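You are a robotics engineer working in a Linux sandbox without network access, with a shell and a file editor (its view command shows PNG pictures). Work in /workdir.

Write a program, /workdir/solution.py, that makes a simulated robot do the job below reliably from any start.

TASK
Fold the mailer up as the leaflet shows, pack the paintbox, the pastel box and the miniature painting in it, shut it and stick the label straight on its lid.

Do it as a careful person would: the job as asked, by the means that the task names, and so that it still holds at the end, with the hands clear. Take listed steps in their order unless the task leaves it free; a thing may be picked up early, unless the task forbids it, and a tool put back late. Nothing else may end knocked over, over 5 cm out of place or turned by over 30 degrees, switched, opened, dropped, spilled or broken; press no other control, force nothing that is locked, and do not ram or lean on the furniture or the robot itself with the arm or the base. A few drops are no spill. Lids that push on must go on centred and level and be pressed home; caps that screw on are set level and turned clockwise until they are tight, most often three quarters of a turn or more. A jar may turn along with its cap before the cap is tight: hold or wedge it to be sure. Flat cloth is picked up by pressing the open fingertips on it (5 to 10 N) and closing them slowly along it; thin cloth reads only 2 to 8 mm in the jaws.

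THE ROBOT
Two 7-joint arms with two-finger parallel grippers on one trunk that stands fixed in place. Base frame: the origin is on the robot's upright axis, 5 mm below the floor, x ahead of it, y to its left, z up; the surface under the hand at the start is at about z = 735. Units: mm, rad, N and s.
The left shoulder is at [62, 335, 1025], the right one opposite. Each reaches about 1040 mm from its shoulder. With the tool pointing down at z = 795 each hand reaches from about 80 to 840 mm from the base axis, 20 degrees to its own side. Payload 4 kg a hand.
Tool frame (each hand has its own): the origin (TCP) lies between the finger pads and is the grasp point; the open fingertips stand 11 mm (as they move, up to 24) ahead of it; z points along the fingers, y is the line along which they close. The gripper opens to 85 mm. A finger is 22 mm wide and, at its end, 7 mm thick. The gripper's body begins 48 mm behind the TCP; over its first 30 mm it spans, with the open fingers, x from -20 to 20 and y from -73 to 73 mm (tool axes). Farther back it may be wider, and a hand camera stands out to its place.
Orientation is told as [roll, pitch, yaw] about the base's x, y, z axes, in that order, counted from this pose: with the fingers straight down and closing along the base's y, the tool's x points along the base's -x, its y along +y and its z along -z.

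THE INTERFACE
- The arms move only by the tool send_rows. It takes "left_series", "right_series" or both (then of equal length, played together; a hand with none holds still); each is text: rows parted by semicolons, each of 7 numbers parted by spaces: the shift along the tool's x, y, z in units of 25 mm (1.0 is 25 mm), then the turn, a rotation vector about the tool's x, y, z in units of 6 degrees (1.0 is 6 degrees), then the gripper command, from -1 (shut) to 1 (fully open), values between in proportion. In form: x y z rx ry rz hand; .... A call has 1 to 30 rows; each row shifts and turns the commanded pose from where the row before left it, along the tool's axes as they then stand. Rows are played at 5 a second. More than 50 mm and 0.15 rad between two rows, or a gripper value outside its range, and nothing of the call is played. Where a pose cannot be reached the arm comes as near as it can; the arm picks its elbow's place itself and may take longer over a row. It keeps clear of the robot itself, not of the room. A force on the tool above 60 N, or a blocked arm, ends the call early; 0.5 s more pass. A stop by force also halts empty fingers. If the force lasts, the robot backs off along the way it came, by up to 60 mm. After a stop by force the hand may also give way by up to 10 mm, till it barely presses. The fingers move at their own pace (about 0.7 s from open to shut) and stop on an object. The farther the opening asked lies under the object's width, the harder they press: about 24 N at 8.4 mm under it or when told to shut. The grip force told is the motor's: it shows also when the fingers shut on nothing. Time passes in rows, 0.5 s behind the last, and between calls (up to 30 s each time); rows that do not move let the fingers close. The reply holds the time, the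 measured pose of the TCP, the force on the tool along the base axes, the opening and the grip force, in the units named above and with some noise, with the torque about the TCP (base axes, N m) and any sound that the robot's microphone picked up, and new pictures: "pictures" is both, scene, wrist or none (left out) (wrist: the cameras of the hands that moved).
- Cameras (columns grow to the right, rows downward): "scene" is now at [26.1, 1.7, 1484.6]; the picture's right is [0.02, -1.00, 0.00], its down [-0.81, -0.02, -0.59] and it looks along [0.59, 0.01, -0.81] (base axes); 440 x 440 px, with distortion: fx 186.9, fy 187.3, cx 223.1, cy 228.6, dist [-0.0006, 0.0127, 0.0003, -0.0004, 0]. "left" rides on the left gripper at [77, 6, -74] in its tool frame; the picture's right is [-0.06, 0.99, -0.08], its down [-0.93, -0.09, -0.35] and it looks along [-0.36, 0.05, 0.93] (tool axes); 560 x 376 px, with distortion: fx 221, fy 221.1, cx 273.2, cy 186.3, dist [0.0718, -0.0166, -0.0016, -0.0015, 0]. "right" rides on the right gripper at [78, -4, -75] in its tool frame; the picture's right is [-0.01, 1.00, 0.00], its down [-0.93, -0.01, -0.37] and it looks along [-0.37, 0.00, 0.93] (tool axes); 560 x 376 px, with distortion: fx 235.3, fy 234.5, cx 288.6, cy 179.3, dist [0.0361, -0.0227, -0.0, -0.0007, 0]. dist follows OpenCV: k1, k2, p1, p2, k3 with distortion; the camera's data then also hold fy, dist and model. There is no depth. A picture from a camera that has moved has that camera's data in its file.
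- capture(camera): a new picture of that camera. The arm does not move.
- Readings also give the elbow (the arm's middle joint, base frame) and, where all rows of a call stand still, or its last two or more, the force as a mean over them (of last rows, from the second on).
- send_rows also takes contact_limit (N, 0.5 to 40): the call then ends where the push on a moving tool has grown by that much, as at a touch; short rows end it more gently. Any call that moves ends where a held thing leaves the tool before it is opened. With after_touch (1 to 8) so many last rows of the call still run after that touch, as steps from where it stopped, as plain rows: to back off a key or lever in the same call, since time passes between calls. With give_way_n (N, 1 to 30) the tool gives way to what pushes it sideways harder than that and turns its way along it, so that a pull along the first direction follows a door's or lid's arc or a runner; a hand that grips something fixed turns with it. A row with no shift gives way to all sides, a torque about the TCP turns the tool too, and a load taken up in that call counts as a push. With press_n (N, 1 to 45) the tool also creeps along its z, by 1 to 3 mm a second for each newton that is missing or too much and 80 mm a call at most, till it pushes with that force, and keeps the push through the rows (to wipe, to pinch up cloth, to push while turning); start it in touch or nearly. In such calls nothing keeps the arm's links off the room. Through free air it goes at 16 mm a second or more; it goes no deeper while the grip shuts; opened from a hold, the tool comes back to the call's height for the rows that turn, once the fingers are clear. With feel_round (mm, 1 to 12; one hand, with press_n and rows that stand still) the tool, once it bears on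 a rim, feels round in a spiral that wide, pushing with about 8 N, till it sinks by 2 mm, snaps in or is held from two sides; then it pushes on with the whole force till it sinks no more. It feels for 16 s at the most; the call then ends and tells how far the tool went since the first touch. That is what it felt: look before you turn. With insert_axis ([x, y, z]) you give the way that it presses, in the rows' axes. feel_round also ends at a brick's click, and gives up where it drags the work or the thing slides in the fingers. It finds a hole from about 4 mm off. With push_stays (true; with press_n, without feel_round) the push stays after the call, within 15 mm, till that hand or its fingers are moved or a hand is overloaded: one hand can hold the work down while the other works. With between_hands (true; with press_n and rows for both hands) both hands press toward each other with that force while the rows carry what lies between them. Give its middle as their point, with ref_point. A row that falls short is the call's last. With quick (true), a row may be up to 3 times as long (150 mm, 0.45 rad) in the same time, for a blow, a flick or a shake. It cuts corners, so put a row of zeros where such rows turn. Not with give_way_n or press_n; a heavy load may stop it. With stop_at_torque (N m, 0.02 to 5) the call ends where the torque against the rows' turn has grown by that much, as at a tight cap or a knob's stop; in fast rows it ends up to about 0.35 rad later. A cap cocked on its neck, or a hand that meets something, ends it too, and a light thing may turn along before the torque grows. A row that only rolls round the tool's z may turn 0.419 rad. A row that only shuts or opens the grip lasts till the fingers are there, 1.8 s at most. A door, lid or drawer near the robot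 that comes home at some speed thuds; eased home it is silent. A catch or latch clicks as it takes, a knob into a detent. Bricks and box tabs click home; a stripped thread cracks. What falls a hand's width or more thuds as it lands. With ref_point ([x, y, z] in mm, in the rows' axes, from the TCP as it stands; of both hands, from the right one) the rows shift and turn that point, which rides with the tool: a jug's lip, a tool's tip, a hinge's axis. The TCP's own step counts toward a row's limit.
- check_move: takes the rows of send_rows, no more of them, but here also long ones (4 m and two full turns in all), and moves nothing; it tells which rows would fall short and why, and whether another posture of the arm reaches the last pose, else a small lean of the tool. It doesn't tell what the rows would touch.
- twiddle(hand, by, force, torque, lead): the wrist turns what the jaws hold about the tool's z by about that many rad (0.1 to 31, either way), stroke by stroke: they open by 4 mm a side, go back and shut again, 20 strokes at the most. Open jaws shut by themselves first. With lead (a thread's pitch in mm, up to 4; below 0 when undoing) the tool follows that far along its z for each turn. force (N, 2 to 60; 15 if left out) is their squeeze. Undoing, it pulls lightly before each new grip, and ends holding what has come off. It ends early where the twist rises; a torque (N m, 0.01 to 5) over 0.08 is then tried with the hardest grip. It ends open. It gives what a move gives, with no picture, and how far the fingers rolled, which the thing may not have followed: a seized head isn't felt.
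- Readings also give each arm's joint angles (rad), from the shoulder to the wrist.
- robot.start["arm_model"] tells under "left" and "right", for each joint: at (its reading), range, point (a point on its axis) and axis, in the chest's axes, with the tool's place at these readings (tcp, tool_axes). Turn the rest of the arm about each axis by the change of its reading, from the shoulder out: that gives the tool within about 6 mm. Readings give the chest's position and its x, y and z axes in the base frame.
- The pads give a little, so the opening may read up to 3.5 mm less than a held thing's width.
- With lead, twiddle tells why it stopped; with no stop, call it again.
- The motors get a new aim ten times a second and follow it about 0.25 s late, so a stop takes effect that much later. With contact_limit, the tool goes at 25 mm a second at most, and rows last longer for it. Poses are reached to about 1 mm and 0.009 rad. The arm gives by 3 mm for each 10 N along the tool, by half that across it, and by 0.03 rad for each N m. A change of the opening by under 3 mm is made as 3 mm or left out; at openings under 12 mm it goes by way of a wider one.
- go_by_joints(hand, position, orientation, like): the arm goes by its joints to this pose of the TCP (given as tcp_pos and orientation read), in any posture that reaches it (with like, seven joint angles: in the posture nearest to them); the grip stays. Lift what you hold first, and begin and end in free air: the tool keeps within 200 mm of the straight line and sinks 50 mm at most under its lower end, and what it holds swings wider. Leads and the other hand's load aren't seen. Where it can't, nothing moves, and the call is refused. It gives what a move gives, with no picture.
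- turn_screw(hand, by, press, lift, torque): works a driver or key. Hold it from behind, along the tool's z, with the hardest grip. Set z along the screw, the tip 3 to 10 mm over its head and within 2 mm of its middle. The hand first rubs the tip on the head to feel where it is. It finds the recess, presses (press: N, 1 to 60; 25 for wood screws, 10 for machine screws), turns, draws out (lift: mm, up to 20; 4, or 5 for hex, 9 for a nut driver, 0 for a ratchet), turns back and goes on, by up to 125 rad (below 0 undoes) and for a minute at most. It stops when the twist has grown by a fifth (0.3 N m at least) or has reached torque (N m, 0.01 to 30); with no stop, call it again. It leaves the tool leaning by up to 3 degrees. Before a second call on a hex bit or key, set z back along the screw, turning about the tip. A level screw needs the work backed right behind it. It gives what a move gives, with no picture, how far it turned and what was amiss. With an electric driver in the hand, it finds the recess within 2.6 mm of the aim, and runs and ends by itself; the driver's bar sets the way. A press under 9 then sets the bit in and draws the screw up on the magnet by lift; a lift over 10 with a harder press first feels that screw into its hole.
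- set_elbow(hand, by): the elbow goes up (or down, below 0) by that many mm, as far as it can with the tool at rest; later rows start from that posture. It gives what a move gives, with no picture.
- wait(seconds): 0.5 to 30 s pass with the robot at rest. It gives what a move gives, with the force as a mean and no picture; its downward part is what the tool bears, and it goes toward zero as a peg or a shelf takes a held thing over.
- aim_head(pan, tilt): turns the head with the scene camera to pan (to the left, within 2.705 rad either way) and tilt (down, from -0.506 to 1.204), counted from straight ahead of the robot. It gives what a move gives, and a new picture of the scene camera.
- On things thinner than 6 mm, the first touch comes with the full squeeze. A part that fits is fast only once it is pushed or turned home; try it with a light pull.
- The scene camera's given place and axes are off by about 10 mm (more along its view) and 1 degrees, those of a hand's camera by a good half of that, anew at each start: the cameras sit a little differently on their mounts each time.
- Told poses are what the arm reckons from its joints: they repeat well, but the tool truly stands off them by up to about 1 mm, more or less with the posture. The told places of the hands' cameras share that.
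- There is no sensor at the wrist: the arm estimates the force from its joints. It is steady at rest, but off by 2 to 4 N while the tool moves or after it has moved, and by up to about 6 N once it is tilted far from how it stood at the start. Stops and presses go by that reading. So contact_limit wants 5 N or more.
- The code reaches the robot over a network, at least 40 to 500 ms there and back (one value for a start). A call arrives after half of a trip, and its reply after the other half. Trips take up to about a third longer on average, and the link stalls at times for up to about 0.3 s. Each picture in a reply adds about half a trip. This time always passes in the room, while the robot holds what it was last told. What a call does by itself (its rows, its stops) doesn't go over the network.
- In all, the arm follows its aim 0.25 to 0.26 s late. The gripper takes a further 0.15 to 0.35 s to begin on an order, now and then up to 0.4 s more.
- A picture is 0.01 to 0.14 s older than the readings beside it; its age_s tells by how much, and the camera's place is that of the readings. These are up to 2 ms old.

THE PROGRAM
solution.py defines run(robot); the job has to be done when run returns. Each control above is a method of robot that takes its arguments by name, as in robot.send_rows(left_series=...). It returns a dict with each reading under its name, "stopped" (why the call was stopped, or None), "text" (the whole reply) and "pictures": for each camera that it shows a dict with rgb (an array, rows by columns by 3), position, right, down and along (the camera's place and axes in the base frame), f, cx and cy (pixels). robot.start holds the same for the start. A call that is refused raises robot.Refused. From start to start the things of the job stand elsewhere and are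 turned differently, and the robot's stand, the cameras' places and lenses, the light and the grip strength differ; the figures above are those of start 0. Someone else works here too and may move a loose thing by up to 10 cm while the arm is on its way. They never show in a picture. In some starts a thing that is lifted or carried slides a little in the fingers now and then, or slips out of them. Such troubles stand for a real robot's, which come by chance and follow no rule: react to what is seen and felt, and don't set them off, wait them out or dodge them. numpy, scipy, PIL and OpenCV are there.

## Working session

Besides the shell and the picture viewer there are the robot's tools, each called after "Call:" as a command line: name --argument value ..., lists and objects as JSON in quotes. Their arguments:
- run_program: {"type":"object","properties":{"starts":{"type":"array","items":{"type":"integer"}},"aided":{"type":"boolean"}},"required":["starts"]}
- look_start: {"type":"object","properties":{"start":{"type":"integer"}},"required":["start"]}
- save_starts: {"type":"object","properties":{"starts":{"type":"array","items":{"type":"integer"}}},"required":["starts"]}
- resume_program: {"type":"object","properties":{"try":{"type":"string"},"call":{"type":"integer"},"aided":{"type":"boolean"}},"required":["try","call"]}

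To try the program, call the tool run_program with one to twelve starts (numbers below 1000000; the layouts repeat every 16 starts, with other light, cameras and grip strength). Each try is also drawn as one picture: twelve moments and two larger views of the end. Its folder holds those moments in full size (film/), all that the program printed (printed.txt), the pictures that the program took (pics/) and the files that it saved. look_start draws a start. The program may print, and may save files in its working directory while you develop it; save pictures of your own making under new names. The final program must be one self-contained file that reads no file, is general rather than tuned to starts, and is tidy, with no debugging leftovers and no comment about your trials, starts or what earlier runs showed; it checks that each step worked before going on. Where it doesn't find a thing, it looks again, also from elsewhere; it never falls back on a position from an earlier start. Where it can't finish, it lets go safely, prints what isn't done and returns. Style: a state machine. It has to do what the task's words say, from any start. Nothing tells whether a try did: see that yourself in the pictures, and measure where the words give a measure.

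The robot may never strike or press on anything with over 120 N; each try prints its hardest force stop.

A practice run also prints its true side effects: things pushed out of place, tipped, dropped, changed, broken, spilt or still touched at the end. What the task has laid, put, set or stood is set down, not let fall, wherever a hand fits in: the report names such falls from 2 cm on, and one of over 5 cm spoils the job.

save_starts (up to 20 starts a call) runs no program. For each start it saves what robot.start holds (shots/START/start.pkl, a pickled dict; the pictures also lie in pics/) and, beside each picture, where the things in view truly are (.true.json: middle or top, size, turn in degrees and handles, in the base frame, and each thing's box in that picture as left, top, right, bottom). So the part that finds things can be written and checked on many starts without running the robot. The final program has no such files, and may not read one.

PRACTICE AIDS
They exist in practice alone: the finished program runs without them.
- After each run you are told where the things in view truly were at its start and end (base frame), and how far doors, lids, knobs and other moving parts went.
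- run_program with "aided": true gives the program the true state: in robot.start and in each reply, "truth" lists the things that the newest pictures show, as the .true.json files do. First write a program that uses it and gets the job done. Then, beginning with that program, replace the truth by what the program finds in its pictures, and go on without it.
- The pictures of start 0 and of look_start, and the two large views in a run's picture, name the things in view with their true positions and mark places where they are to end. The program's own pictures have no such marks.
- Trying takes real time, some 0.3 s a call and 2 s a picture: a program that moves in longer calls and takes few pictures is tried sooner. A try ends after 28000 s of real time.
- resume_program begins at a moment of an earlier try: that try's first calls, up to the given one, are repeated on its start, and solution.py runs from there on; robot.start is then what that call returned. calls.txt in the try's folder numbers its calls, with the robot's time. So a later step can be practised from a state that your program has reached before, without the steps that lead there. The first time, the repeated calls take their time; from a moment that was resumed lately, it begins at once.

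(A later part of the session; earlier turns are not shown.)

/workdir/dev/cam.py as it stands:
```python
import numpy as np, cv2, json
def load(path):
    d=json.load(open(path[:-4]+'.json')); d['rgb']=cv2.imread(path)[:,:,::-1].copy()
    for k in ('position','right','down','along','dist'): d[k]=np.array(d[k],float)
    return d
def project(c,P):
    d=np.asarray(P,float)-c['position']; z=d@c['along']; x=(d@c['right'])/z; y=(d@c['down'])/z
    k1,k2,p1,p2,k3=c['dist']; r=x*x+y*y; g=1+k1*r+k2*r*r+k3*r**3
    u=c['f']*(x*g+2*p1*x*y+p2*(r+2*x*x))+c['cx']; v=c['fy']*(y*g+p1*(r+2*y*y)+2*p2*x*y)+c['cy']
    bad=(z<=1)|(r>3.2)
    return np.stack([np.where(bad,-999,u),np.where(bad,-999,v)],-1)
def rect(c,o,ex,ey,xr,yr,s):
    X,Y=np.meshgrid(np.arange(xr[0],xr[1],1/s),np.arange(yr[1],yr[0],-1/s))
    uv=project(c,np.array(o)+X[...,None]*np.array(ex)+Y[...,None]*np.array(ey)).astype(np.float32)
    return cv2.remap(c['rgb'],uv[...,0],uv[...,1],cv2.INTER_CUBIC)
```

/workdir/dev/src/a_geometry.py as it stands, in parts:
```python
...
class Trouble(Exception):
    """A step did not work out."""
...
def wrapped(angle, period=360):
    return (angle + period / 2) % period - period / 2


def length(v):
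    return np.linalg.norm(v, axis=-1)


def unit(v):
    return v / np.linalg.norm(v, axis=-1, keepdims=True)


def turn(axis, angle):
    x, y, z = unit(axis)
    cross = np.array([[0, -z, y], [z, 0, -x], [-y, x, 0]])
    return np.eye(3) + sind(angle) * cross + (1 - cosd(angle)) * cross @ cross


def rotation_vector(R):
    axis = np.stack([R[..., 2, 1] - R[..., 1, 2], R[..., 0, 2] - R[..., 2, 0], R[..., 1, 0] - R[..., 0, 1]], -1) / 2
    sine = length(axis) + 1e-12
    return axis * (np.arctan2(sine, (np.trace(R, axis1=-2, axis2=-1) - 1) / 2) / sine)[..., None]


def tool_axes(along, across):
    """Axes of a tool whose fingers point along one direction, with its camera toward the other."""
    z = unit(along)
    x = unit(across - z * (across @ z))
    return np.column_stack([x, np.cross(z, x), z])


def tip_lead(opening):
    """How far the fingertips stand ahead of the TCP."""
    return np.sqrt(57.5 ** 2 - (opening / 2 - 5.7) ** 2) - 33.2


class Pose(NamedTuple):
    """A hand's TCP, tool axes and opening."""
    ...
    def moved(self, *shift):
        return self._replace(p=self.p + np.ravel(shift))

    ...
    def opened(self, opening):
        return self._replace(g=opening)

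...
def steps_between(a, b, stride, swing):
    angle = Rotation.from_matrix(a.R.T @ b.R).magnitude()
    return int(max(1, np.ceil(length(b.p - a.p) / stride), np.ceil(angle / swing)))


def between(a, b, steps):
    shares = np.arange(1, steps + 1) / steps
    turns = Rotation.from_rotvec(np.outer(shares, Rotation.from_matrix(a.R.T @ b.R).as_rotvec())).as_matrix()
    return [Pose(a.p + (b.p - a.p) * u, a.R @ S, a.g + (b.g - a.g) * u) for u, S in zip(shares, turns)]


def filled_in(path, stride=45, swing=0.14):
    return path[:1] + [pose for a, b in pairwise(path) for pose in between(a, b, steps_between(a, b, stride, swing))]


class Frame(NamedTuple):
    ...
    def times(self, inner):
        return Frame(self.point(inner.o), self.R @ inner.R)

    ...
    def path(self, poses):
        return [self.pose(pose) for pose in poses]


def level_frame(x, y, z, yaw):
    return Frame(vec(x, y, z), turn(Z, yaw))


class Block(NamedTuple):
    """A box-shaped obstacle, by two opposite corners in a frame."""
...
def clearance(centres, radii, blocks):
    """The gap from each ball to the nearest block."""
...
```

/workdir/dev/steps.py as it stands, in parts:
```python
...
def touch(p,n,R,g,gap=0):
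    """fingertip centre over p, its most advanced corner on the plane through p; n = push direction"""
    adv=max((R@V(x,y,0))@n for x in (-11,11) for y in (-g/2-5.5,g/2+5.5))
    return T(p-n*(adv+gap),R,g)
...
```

View /tmp/m.png

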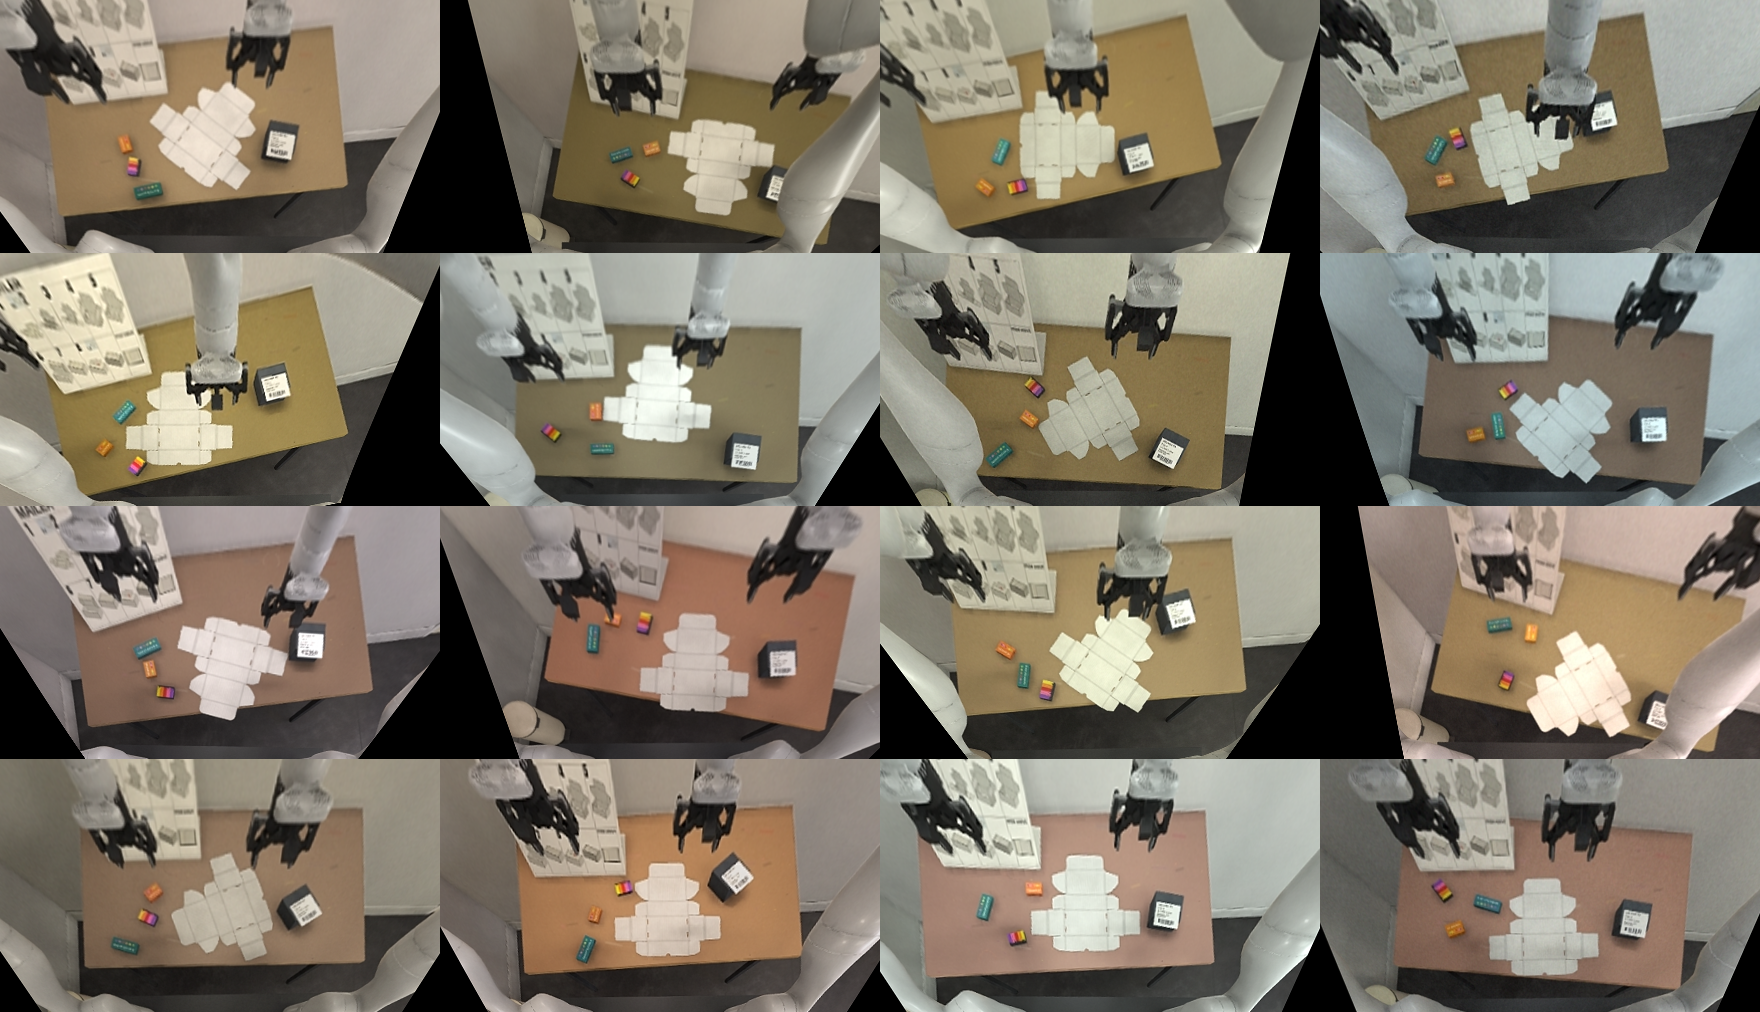

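```bash
cd /workdir/dev/src && cat > b_arm.py <<'E'
# ---------------------------------------------------------------- arm model and route planning

HAND_BALLS = np.array([(0, 0, -72, 26), (0, 0, -102, 42), (-34, 0, -102, 27), (84, 0, -100, 26), (55, 0, -108, 16),
                       (52, 24, -155, 28), (52, -24, -155, 28), (0, 0, -150, 44), (0, 0, -200, 44), (0, 0, -255, 48),
                       (0, 0, -309, 58)], float)
FOREARM_SHARES, UPPER_ARM_SHARES = (0.2, 0.4, 0.6, 0.8, 1), (0.18, 0.36, 0.54, 0.72)
LINK_RADII = vec(48, 48, 48, 52, 62, 55, 55, 55, 58)


def hand_balls(opening):
    """Balls (x, y, z, radius in tool axes) that stand for the hand up to the wrist."""
    w, tip = opening / 2, tip_lead(opening)
    finger = np.array([(5, w + 4, tip - 6, 6), (-5, w + 4, tip - 6, 6), (0, w + 6, tip - 18, 11), (0, w + 7, tip - 34, 12),
                       (0, w + 15, tip - 50, 16), (0, 32 + 0.66 * w, -42, 17), (0, 44 + 0.3 * w, -68, 22)])
    return np.vstack([finger, finger * (1, -1, 1, 1), HAND_BALLS])


def swept_balls(poses):
    balls = [hand_balls(pose.g) for pose in poses]
    return np.array([pose.p + b[:, :3] @ pose.R.T for pose, b in zip(poses, balls)]), balls[0][:, 3]


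class Surroundings(NamedTuple):
    """What an arm has to keep clear of: blocks, and the balls of the other arm."""
    blocks: list
    centres: np.ndarray
    radii: np.ndarray

    def gaps(self, centres, radii):
        squares = (centres ** 2).sum(-1)[..., None] + (self.centres ** 2).sum(-1) - 2 * centres @ self.centres.T
        to_arm = (np.sqrt(np.maximum(squares, 0)) - self.radii).min(-1, initial=np.inf) - radii
        return np.minimum(to_arm, clearance(centres, radii, self.blocks))


class Arm:
    """Kinematics of one arm, for many postures at once."""

    def __init__(self, model, chest, side):
        self.side = side
        self.rest = vec(*model["at"])
        self.low, self.high = np.array(model["range"]).T
        self.points = chest.point(model["point"])
        self.axes = unit(np.array(model["axis"]) @ chest.R.T)
        self.crosses = np.array([np.cross(np.eye(3), axis) for axis in self.axes])
        self.tool = chest.times(Frame(vec(*model["tcp"]), Rotation.from_matrix(np.array(model["tool_axes"]).T).as_matrix()))
        self.random = np.random.default_rng(0)

    def forward(self, q):
        """TCP, tool axes, joint points and joint axes."""
        R, t = np.tile(np.eye(3), (len(q), 1, 1)), np.zeros((len(q), 3))
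        points, axes = [], []
        for point, axis, cross, angle in zip(self.points, self.axes, self.crosses, (q - self.rest).T):
            points.append(t + R @ point)
            axes.append(R @ axis)
            R = R @ (np.eye(3) + np.sin(angle)[:, None, None] * cross + (1 - np.cos(angle))[:, None, None] * (cross @ cross))
            t = points[-1] - R @ point
        return t + R @ self.tool.o, R @ self.tool.R, np.stack(points, 1), np.stack(axes, 1)

    def solve(self, q, pose, rounds):
        """Least joint motion to a pose, as the robot's own control does it, and what is left of the way."""
        for _ in range(rounds):
            tcp, R, points, axes = self.forward(q)
            error = np.hstack([pose.p - tcp, 300 * rotation_vector(pose.R @ R.swapaxes(1, 2))])
            jacobian = np.concatenate([np.cross(axes, tcp[:, None] - points), 300 * axes], 2)
            step = (jacobian @ np.linalg.solve(jacobian.swapaxes(1, 2) @ jacobian + 100 * np.eye(6), error[..., None]))[..., 0]
            q = q + step / np.maximum(1, 2 * abs(step).max(1, keepdims=True))
        return q, length(error)

    def postures(self, pose, near):
        """Different postures within the joint limits that reach a pose."""
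        seeds = self.random.uniform(vec(-2, 0, -2.4, 0.6, -3, -1.8, -3), vec(2, 1.6, 2.4, 2.2, 3, 1.8, 3), (70, 7))
        q, error = self.solve(np.vstack([near, near + self.random.normal(0, 0.35, (14, 7)), seeds]), pose, 22)
        q = wrapped(q, 2 * np.pi)
        return q[(error < 0.5) & (self.slack(q) > 0.02)]

    def slack(self, q):
        return np.minimum(q - self.low, self.high - q).min(-1)

    def balls(self, q, tool_balls):
        tcp, R, points, _ = self.forward(q)
        shoulder, elbow, wrist = points[:, 1], points[:, 3], points[:, 5]
        links = [wrist + (elbow - wrist) * u for u in FOREARM_SHARES] + [elbow + (shoulder - elbow) * u for u in UPPER_ARM_SHARES]
        tool = tcp[:, None] + tool_balls[:, :3] @ R.swapaxes(1, 2)
        return np.concatenate([np.stack(links, 1), tool], 1), np.append(LINK_RADII, tool_balls[:, 3])

    def ease(self, q, poses, around):
        """How freely the arm follows close-set poses from each posture: below 0 it cannot, 1 is ample."""
        track, worst = [q], np.ones(len(q))
        for pose in poses:
            q, error = self.solve(q, pose, 3)
            worst = np.minimum.reduce([worst, 2 - error, (0.75 - abs(q - track[-1]).max(1)) / 0.4, self.slack(q) / 0.3])
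            track.append(q)
        track = np.array(track[::2] + track[-1:])
        gaps = around.gaps(*self.balls(track.reshape(-1, 7), HAND_BALLS[:0])).reshape(len(track), len(q), -1)
        return np.minimum(worst, (gaps.min((0, 2)) - 15) / 70)

    def compliance(self, q):
        """How far the TCP gives way under a force."""
        (tcp,), (R,), (points,), (axes,) = self.forward(q[None])
        levers = np.cross(axes, tcp - points)
        return levers.T @ np.diag([1 / 1.1e6] * 4 + [1 / 5.7e5] * 3) @ levers + R @ np.diag([0.17, 0.17, 0.3]) @ R.T


class Router:
    """Finds a way through joint space on which an arm touches nothing."""
    MARGIN = 30

    def __init__(self, arm, tool_balls, around, start, goal):
        self.arm, self.tool_balls, self.around = arm, tool_balls, around
        self.ends = np.array([start, goal])
        self.end_centres, radii = arm.balls(self.ends, tool_balls)
        self.end_gaps = around.gaps(self.end_centres, radii)

    def free(self, a, b):
        q = np.linspace(a, b, int(abs(b - a) @ vec(22, 22, 18, 18, 10, 10, 4)) + 2)
        centres, radii = self.arm.balls(q, self.tool_balls)
        near_ends = (self.end_gaps - 3 + 0.08 * length(centres[:, None] - self.end_centres)).min(1)
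        return bool((self.around.gaps(centres, radii) >= np.minimum(near_ends, self.MARGIN)).all())

    def search(self):
        """The postures to pass through after the start, or None."""
        start, goal = self.ends
        if self.free(start, goal):
            return [goal]
        trees = [[[start]], [[goal]]]
        for attempt in range(260):
            spread = 0.15 + attempt / 260
            via = start + (goal - start) * self.arm.random.uniform(-0.1, 1.1) + self.arm.random.normal(0, spread, 7)
            via[1] -= 0.25
            via = np.clip(via, self.arm.low + 0.1, self.arm.high - 0.1)
            ways = [min(tree, key=lambda way: length(way[-1] - via)) for tree in trees]
            joined = [self.free(way[-1], via) for way in ways]
            if all(joined):
                return self.shortened(ways[0] + [via] + ways[1][::-1])
            for tree, way, joins in zip(trees, ways, joined):
                if joins:
                    tree.append(way + [via])
        return None

    def shortened(self, way):
        if len(way) == 1:
            return []
        farthest = next((k for k in range(len(way) - 1, 1, -1) if self.free(way[0], way[k])), 1)
        return [way[farthest]] + self.shortened(way[farthest:])

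    def legs(self, a, b):
        """Split a joint move into parts on which the tool goes nearly straight."""
        tcp = self.arm.forward(np.linspace(a, b, 9))[0]
        bulge = length(tcp - np.linspace(tcp[0], tcp[-1], 9)).max()
        sag = min(tcp[0, 2], tcp[-1, 2]) - tcp[:, 2].min()
        if bulge < 110 and sag < 25:
            return [b]
        return self.legs(a, (a + b) / 2) + self.legs((a + b) / 2, b)


E
cat > c_rig.py <<'E'
# ---------------------------------------------------------------- the robot

TOOL_DOWN = np.diag([-1.0, 1.0, -1.0])
NAMES = {RIGHT: "right", LEFT: "left"}


class Rig:
    """The robot: plays paths given in the base frame, and keeps the newest readings."""

    def __init__(self, robot):
        self.robot = robot
        self.readings = dict(robot.start)
        self.clicks = 0
        self.chest = Frame(vec(*robot.start["chest position"]), np.array(robot.start["chest axes"]).T)
        self.body = [Block(self.chest, (-130, -480, -1000), (160, 480, -285)),
                     Block(self.chest, (-110, -50, -285), (-10, 50, 420)),
                     Block(self.chest, (-120, -110, 400), (70, 110, 560))]
        self.hands = {side: Hand(self, side) for side in SIDES}

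    def call(self, control, **arguments):
        try:
            reply = getattr(self.robot, control)(**arguments)
        except self.robot.Refused as refusal:
            raise Trouble(f"{control} was refused: {refusal}") from None
        self.readings.update(reply)
        self.clicks += reply["text"].count("click")
        return reply

    def wait(self, seconds):
        self.call("wait", seconds=seconds)

    def picture(self, camera):
        return self.call("capture", camera=camera)["pictures"][camera]

    def play(self, paths, stride=45, swing=0.14, settle=0):
        """Move hands together along equally long paths, by at most a stride and a swing for each row."""
        rows = {hand: [] for hand in paths}
        for stage in zip(*(pairwise([hand.aim, *path]) for hand, path in paths.items())):
            steps = max(steps_between(a, b, stride, swing) for a, b in stage)
            for hand, (a, b) in zip(paths, stage):
                rows[hand] += between(a, b, steps)
        rows = {hand: poses + poses[-1:] * settle for hand, poses in rows.items()}
        while any(rows.values()):
            series = {f"{hand.name}_series": ";".join(self.row(a, b) for a, b in pairwise([hand.aim, *poses[:30]]))
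                      for hand, poses in rows.items()}
            reply = self.call("send_rows", **series)
            if reply["stopped"] or "out of reach" in reply["text"]:
                return self.resume(reply, rows, stride, swing)
            for hand, poses in rows.items():
                hand.aim, rows[hand] = poses[:30][-1], poses[30:]

    def resume(self, reply, rows, stride, swing):
        """Go on after a stop that only tells of card leaving the fingers; any other stop is a trouble."""
        reason = reply["stopped"] or "a pose is out of reach"
        if "held thing left" not in reason:
            for hand in self.hands.values() if reply["stopped"] else rows:
                hand.synchronise()
            raise Trouble(reason)
        played = int(reason.split("row ")[1].split()[0].strip(":")) - 1
        left = len(next(iter(rows.values()))) - played
        rest = {hand: rows[hand][played:] if hand in rows else [hand.aim] * left for hand in self.hands.values()}
        for hand in rest:
            hand.synchronise()
        self.play(rest, stride * 1.05, swing * 1.03)

    @staticmethod
    def row(a, b):
        values = (*(b.p - a.p) @ a.R / 25, *np.degrees(rotation_vector(a.R.T @ b.R)) / 6, np.clip(b.g / 42.5 - 1, -1, 1))
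        return " ".join(f"{value:.6f}" for value in values)


class Hand:
    """One arm with its gripper. Its aim is the commanded pose, from which it lags under a load."""

    def __init__(self, rig, side):
        self.rig, self.side, self.name = rig, side, NAMES[side]
        self.arm = Arm(rig.readings["arm_model"][self.name], rig.chest, side)
        self.aim = self.pose
        self.load = HAND_BALLS[:0]

    def read(self, what):
        return np.array(self.rig.readings[f"{self.name}_{what}"], float)

    @property
    def pose(self):
        R = Rotation.from_euler("xyz", self.read("orientation")).as_matrix() @ TOOL_DOWN
        return Pose(self.read("tcp_pos"), R, float(np.clip(self.read("opening"), 0, 85)))

    @property
    def joints(self):
        return self.read("joint angles")

    def tool_balls(self):
        return np.vstack([hand_balls(self.pose.g), self.load])

    def balls(self):
        centres, radii = self.arm.balls(self.joints[None], self.tool_balls())
        return centres[0], radii

    def around(self, blocks):
        return Surroundings(self.rig.body + blocks, *self.rig.hands[-self.side].balls())

    def synchronise(self):
        self.aim = self.pose.opened(self.aim.g)

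    def move(self, path, **pace):
        self.rig.play({self: path}, **pace)

    def grip(self, opening):
        """Drive the fingers to an opening, and tell the one that they reach."""
        self.move([self.aim.opened(opening)], settle=4)
        return self.pose.g

    def lead(self, force):
        """How far the aim has to lead the tool for it to push with a force."""
        return self.arm.compliance(self.joints) @ force

    def push(self):
        """The force with which the tool pushes, from how far it lags."""
        return np.linalg.solve(self.arm.compliance(self.joints), self.aim.p - self.pose.p)

    def relax(self):
        self.move([self.pose.opened(self.aim.g)], stride=8)

    def feel(self, direction, reach):
        """Step in a direction until the tool is held up, and return the pose of the first touch."""
        self.synchronise()
        start = self.aim
        for distance in np.arange(2.5, reach + 2.5, 2.5):
            self.move([start.moved(direction * distance)], settle=1)
            travel = (self.pose.p - start.p) @ direction
            if distance - travel > 1.5:
                return start.moved(direction * travel)
        raise Trouble("the finger met nothing where it should have")

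    def bear(self, pose, limit, rounds=7):
        """Push on toward a pose against a springy load, with no more than a limit of force."""
        self.move([pose], stride=5)
        for _ in range(rounds):
            lead = self.aim.p - pose.p + 0.7 * (pose.p - self.pose.p)
            force = length(np.linalg.solve(self.arm.compliance(self.joints), lead))
            self.move([pose.moved(lead * limit / max(force, limit))], stride=4, settle=3)

    def reach(self, path, blocks):
        """Go through free air to the first pose of a path, in a posture that suits all of it."""
        around, rows = self.around(blocks), filled_in(path)
        straight = filled_in([self.aim.opened(self.pose.g), path[0]])
        gaps = around.gaps(*swept_balls(straight))
        is_free = (gaps >= np.minimum(np.minimum(gaps[0], gaps[-1]) - 3, Router.MARGIN)).all()
        direct = self.arm.ease(self.joints[None], straight + rows, around)[0] if is_free else -np.inf
        if direct < 0.7:
            postures = self.arm.postures(path[0], self.joints)
            ease = self.arm.ease(postures, rows, around) if len(postures) else np.zeros(0)
            merit = ease - 0.1 - 0.08 * abs(postures - self.joints).max(1)
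            for k in np.argsort(-merit)[:4]:
                if ease[k] > -0.1 and merit[k] > direct and self.travel(postures[k], around):
                    break
            else:
                if direct < -0.1:
                    raise Trouble(f"the {self.name} arm has no free way to where it is needed")
        self.move(path[:1], settle=1)
        self.synchronise()

    def travel(self, goal, around):
        router = Router(self.arm, self.tool_balls(), around, self.joints, goal)
        way = router.search()
        if way is None:
            return False
        for q in [q for a, b in pairwise([self.joints, *way]) for q in router.legs(a, b)]:
            (tcp,), (R,), _, _ = self.arm.forward(q[None])
            orientation = Rotation.from_matrix(R @ TOOL_DOWN).as_euler("xyz")
            reply = self.rig.call("go_by_joints", hand=self.name, position=tcp.tolist(), orientation=orientation.tolist(),
                                  like=q.tolist())
            for hand in self.rig.hands.values() if reply["stopped"] else [self]:
                hand.synchronise()
            if reply["stopped"]:
                raise Trouble(reply["stopped"])
        return True


E
cd /workdir; python3 - <<'E'
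import sys; sys.path.insert(0,'/workdir/dev')
from cam import *
c=load('runs/020_start15/pics/014_right.png'); print({k:v for k,v in c.items() if k!='rgb'})
E
head -5 runs/020_start15/log.txt; ls runs/01[789]*/pics runs/002*/pics | grep png | tr '\n' ' '
```

```text
{'position': array([ 586.4, -134.2,  878.9]), 'right': array([ 0.9994, -0.034 ,  0.0075]), 'down': array([-0.0343, -0.9251,  0.3782]), 'along': array([-0.0059, -0.3782, -0.9257]), 'f': 193.3, 'cx': 278.9, 'cy': 178.0, 'fy': 193.5, 'dist': array([ 0.0863, -0.013 , -0.0012,  0.0015,  0.    ]), 'model': 'radial', 'age_s': 0.047}
pin #4 t24 l tip[-50.   49.    4.6] err[ 2.6  4.7 15.8] F[-0.3 -0.1 25. ] g0.0
     LWT=0.1 RWT=0.1 | [0.  0.  1.9] -89.0 0
push #8 t31 r tip[  -2.5 -141.6    1. ] err[ 0.1 -3.5  0.6] F[-0.8 -7.5  5.6] g44.8
     LWT=0.1 | [0.  0.  1.9] -89.0 0
roll #10 t34 r tip[  -0.3 -139.6    7.7] err[ 0.9 -2.7 -0.8] F[ 0.8 -6.4  2.1] g44.8
000_left.png 000_right.png 000_scene.png 002_left.png 005_left.png 007_left.png 011_right.png 014_right.png 016_right.png 019_right.png 021_right.png 022_scene.png 024_right.png 027_right.png 000_left.png 000_right.png 000_scene.png 008_right.png 019_right.png 022_right.png 024_right.png 027_right.png 029_right.png 030_scene.png 014_right.png 018_right.png 023_right.png 025_right.png 027_right.png 031_right.png 033_right.png 034_scene.png 014_right.png 
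```

```bash
cd /workdir/dev/src && cat > d_mailer.py <<'E'
# ---------------------------------------------------------------- the mailer's shape

CARD = 3.0
BASE, FRONT, BACK, LID, TUCK = "base", "front wall", "back wall", "lid", "tuck flap"
EAR, WING, OUTER, TOP, INNER = "ear", "wing", "outer wall", "wall top", "inner wall"


class Panel(NamedTuple):
    """A stiff part of the flat blank: what it hangs on, a point of that crease, the way it runs out, its outline."""
    parent: object
    crease: tuple
    outward: tuple
    outline: np.ndarray


def cut_panels():
    def mirrored(half):
        return np.array(half + [(-x, y) for x, y in half[::-1]], float)

    def flipped(outline, side, end=1):
        return (np.array(outline, float) * (side, end))[::side * end]

    panels = {BASE: Panel(None, (0, 0), (0, 1), mirrored([(98, -57.5), (98, 57.5)])),
              FRONT: Panel(BASE, (0, -57.5), (0, -1), mirrored([(95, -127.1), (95, -57.5)])),
              BACK: Panel(BASE, (0, 57.5), (0, 1), mirrored([(95, 57.5), (95, 127.7)])),
              LID: Panel(BACK, (0, 127.7), (0, 1), mirrored([(87, 127.7), (87, 239)])),
              TUCK: Panel(LID, (0, 239), (0, 1), mirrored([(83, 239), (83, 281), (77, 297), (61, 303)]))}
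    for side in SIDES:
        for wall, end in ((FRONT, -1), (BACK, 1)):
            ear = flipped([(95, 61), (149, 61), (149, 112), (125, 125), (95, 126)], side, end)
            panels[EAR, side, wall] = Panel(wall, (side * 95, 0), (side, 0), ear)
        wing = flipped([(87, 130), (100, 131), (120, 143), (135, 160), (148, 180), (148, 215), (87, 232)], side)
        panels[WING, side] = Panel(LID, (side * 87, 0), (side, 0), wing)
        parent = BASE
        for part, (x0, y0, x1, y1) in ((OUTER, (98, 59, 168, 59)), (TOP, (168, 56, 175, 55)), (INNER, (175, 55, 243.5, 52))):
            strip = flipped([(x0, -y0), (x1, -y1), (x1, y1), (x0, y0)], side)
            panels[part, side] = Panel(parent, (side * x0, 0), (side, 0), strip)
            parent = part, side
    return panels


PANELS = cut_panels()


def folded(angles):
    """For each panel, the frame that takes its middle plane from the flat blank to where these folds put it."""
    frames = {}
    for name, panel in PANELS.items():
        R, crease = turn(vec(panel.outward[1], -panel.outward[0], 0), angles.get(name, 0)), vec(*panel.crease, 0)
        parent = frames.get(panel.parent, Frame(Z * CARD / 2, np.eye(3)))
        frames[name] = parent.times(Frame(crease - R @ crease, R))
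    return frames


def outline_sides(outline):
    """Start, end and outward normal of each side of an anticlockwise outline."""
    ends = np.roll(outline, -1, 0)
    return list(zip(outline, ends, unit(ends - outline)[:, ::-1] * (1, -1)))


def outline_marks(outline, spacing=5):
    """Points along an outline, each with its outward normal."""
    return [(a + (b - a) * u, normal) for a, b, normal in outline_sides(outline)
            for u in np.linspace(0, 1, 2 * int(length(b - a) / spacing) + 1)[1::2]]


class Rim:
    """Marks along the outlines of all panels, for comparing the mailer's shape with pictures."""

    def __init__(self):
        self.bounds = np.zeros((len(PANELS), 3, max(len(panel.outline) for panel in PANELS.values())))
        self.bounds[:, 2] = -1000
        marks = []
        for index, panel in enumerate(PANELS.values()):
            for k, (start, _, normal) in enumerate(outline_sides(panel.outline)):
                self.bounds[index, :, k] = *normal, -normal @ start
            marks += [(index, *point, 0, *normal, 0) for point, normal in outline_marks(panel.outline)]
        for side, way, y in product(SIDES, (1, -1), (-37, -33, -28, -24, 24, 28, 33, 37)):
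            marks.append((0, side * 91.5 - way * 1.8, y, 0, way, 0, 0))
        marks = np.array(marks)
        self.panels, self.points, self.normals = marks[:, 0].astype(int), marks[:, 1:4], marks[:, 4:]
        beside = np.broadcast_to(self.points + 0.3 * self.normals, (len(PANELS), *self.points.shape))
        self.is_cut = (self.outside(beside) > 0).all(0)

    def outside(self, points):
        """How far points, given for each panel in its own frame, lie outside its outline."""
        return (points[..., :2] @ self.bounds[:, :2] + self.bounds[:, 2:]).max(-1)


RIM = Rim()


class Mailer(NamedTuple):
    """Where the mailer lies and how far each crease is folded."""
    frame: Frame
    angles: dict

    def bent(self, changes):
        return self._replace(angles={**self.angles, **changes})

    def shifted(self, x, y, yaw, z=0):
        return self._replace(frame=self.frame.times(level_frame(x, y, z, yaw)))

    def panel_frames(self):
        return [self.frame.times(frame) for frame in folded(self.angles).values()]

    def blocks(self):
        return [Block(frame, (*panel.outline.min(0), -CARD / 2), (*panel.outline.max(0), CARD / 2))
                for frame, panel in zip(self.panel_frames(), PANELS.values())]

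    def marks(self, eye):
        """Where the white faces that an eye sees come to their end, and the outward normals there."""
        origins, axes = (np.array(part)[RIM.panels] for part in zip(*self.panel_frames()))
        normals = np.einsum("nij,nj->ni", axes, RIM.normals)
        points = origins + np.einsum("nij,nj->ni", axes, RIM.points) + normals * ~RIM.is_cut[:, None]
        facing = np.sign(((eye - points) * axes[:, :, 2]).sum(1, keepdims=True))
        return points + facing * axes[:, :, 2] * CARD / 2, normals

    def depths(self, eye, points, border):
        """How far the rays from an eye through points go until they meet card."""
        origins, axes = (np.array(part) for part in zip(*self.panel_frames()))
        eyes, rays = (eye - origins)[:, None] @ axes, unit(points - eye) @ axes
        depth = -eyes[..., 2] / np.where(abs(rays[..., 2]) < 1e-6, 1e-6, rays[..., 2])
        hits = (RIM.outside(eyes + rays * depth[..., None]) < border) & (depth > 0)
        return np.where(hits, depth, np.inf).min(0)

    def telling(self, eye):
        """Which marks an eye sees as an edge: in sight, and with a dark cut or no more card beyond them."""
        points, normals = self.marks(eye)
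        rays = unit(points - eye)
        faces = np.array([frame.R[:, 2] for frame in self.panel_frames()])[RIM.panels]
        in_sight = (self.depths(eye, points, 3) > length(points - eye) - 4) & (abs((rays * faces).sum(1)) > 0.06)
        lean = (rays * normals).sum(1)
        beyond = points + 4 * unit(normals - rays * lean[:, None])
        return in_sight & (np.isinf(self.depths(eye, beyond, 1)) | RIM.is_cut & (lean < -0.5))


E
cat > e_vision.py <<'E'
# ---------------------------------------------------------------- cameras and edges

class View:
    """A picture, with the lens and place of its camera and the arms that stand in its way."""

    def __init__(self, picture, mount, arm_centres, arm_radii):
        self.rgb = np.asarray(picture["rgb"], np.float32)
        self.whiteness = cv2.GaussianBlur(self.rgb[..., 2] - 0.4 * self.rgb[..., 0], (0, 0), 0.6)
        axes = np.column_stack([picture[name] for name in ("right", "down", "along")])
        self.told = Frame(vec(*picture["position"]), Rotation.from_matrix(axes).as_matrix())
        self.focal = vec(picture["f"], picture.get("fy", picture["f"]))
        self.middle = vec(picture["cx"], picture["cy"])
        self.distortion = picture.get("dist", np.zeros(5))
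        self.arms = arm_centres, arm_radii
        self.mount(mount)

    def mount(self, error):
        """Allow for how the camera sits off its told place: a shift and a turn in its own axes."""
        self.frame = self.told.times(Frame(error[:3], Rotation.from_rotvec(error[3:], degrees=True).as_matrix()))
        self.eye = self.frame.o

    def project(self, points):
        local = self.frame.local(points)
        x, y = np.moveaxis(np.clip(local[..., :2] / np.maximum(local[..., 2:], 1), -1.6, 1.6), -1, 0)
        k1, k2, p1, p2, k3 = self.distortion
        r = x * x + y * y
        gain = 1 + r * (k1 + r * (k2 + r * k3))
        pixels = np.stack([x * gain + 2 * p1 * x * y + p2 * (r + 2 * x * x), y * gain + p1 * (r + 2 * y * y) + 2 * p2 * x * y], -1)
        return np.where(r[..., None] < 2.5, pixels * self.focal + self.middle, -1000)

    def shows(self, points):
        pixels = self.project(points)
        seen = ((pixels > 3) & (pixels < vec(*self.rgb.shape[1::-1]) - 4)).all(-1)
        rays, ranges = unit(points - self.eye), length(points - self.eye)
        for centre, radius in zip(self.arms[0] - self.eye, self.arms[1] + 3):
            if length(centre) > radius + 12:
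                along = rays @ centre
                seen &= (along < 0) | (along > ranges) | (centre @ centre - along ** 2 > radius ** 2)
        return seen

    def white_at(self, pixels):
        return ndimage.map_coordinates(self.whiteness, [pixels[..., 1], pixels[..., 0]], order=1, mode="nearest")

    def across(self, points, normals, tangents):
        """The pixels of edge points, and the directions in the picture that lead out over the edge."""
        pixels = self.project(points)
        ways = unit((self.project(points + tangents) - pixels)[:, ::-1] * (1, -1) + 1e-9)
        return pixels, ways * np.sign(((self.project(points + normals) - pixels) * ways).sum(1, keepdims=True))

    def nearest_edges(self, pixels, ways, reach):
        """How far along each way white ends, and whether it clearly does."""
        offsets = np.arange(-reach - 1, reach + 1.1, 0.5)
        profile = sum(self.white_at(pixels[:, None] + ways[:, None] * offsets[:, None] + (ways[:, ::-1] * (aside, -aside))[:, None])
                      for aside in (-1, 0, 1)) / 3
        drop = profile[:, :-3] - profile[:, 3:]
        offsets = offsets[:-3] + 0.75
        best = 1 + (drop * np.exp(-0.7 * (offsets / reach) ** 2))[:, 1:-1].argmax(1)
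        before, peak, after = (drop[np.arange(len(drop)), best + k] for k in (-1, 0, 1))
        is_edge = (peak >= np.maximum(before, after)) & (peak > np.maximum(10, 0.22 * profile.max(1)))
        return offsets[best] + 0.25 * (after - before) / np.maximum(2 * peak - before - after, 1e-6), is_edge


class Plan:
    """A picture laid out on a level plane, with rows along y and columns along x of the base frame."""

    def __init__(self, view, middle, half_size, grain):
        self.grain, self.corner = grain, middle - vec(*half_size, 0)
        self.points = self.point(np.stack(np.meshgrid(*(np.arange(2 * half / grain) for half in half_size)), -1))
        self.rgb = cv2.remap(view.rgb, view.project(self.points).astype(np.float32), None, cv2.INTER_LINEAR)
        self.seen = view.shows(self.points)

    def point(self, cells):
        return self.corner + np.asarray(cells, float) @ np.eye(3)[:2] * self.grain

    def cells(self, points):
        return ((points - self.corner)[..., :2] / self.grain).round().astype(np.int32)
E
cd /workdir; python3 - <<'E'
import sys; sys.path.insert(0,'/workdir/dev')
from cam import *
ims=[]
for i in (4,5,13,15,3,9):
    ims.append(cv2.imread(f'/workdir/shots/{i}/pics/000_left.png')[::-1,::-1])
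cv2.imwrite('/tmp/m.png',np.vstack([np.hstack(ims[k:k+3]) for k in range(0,6,3)]))
E
```

```text
(no output)
```

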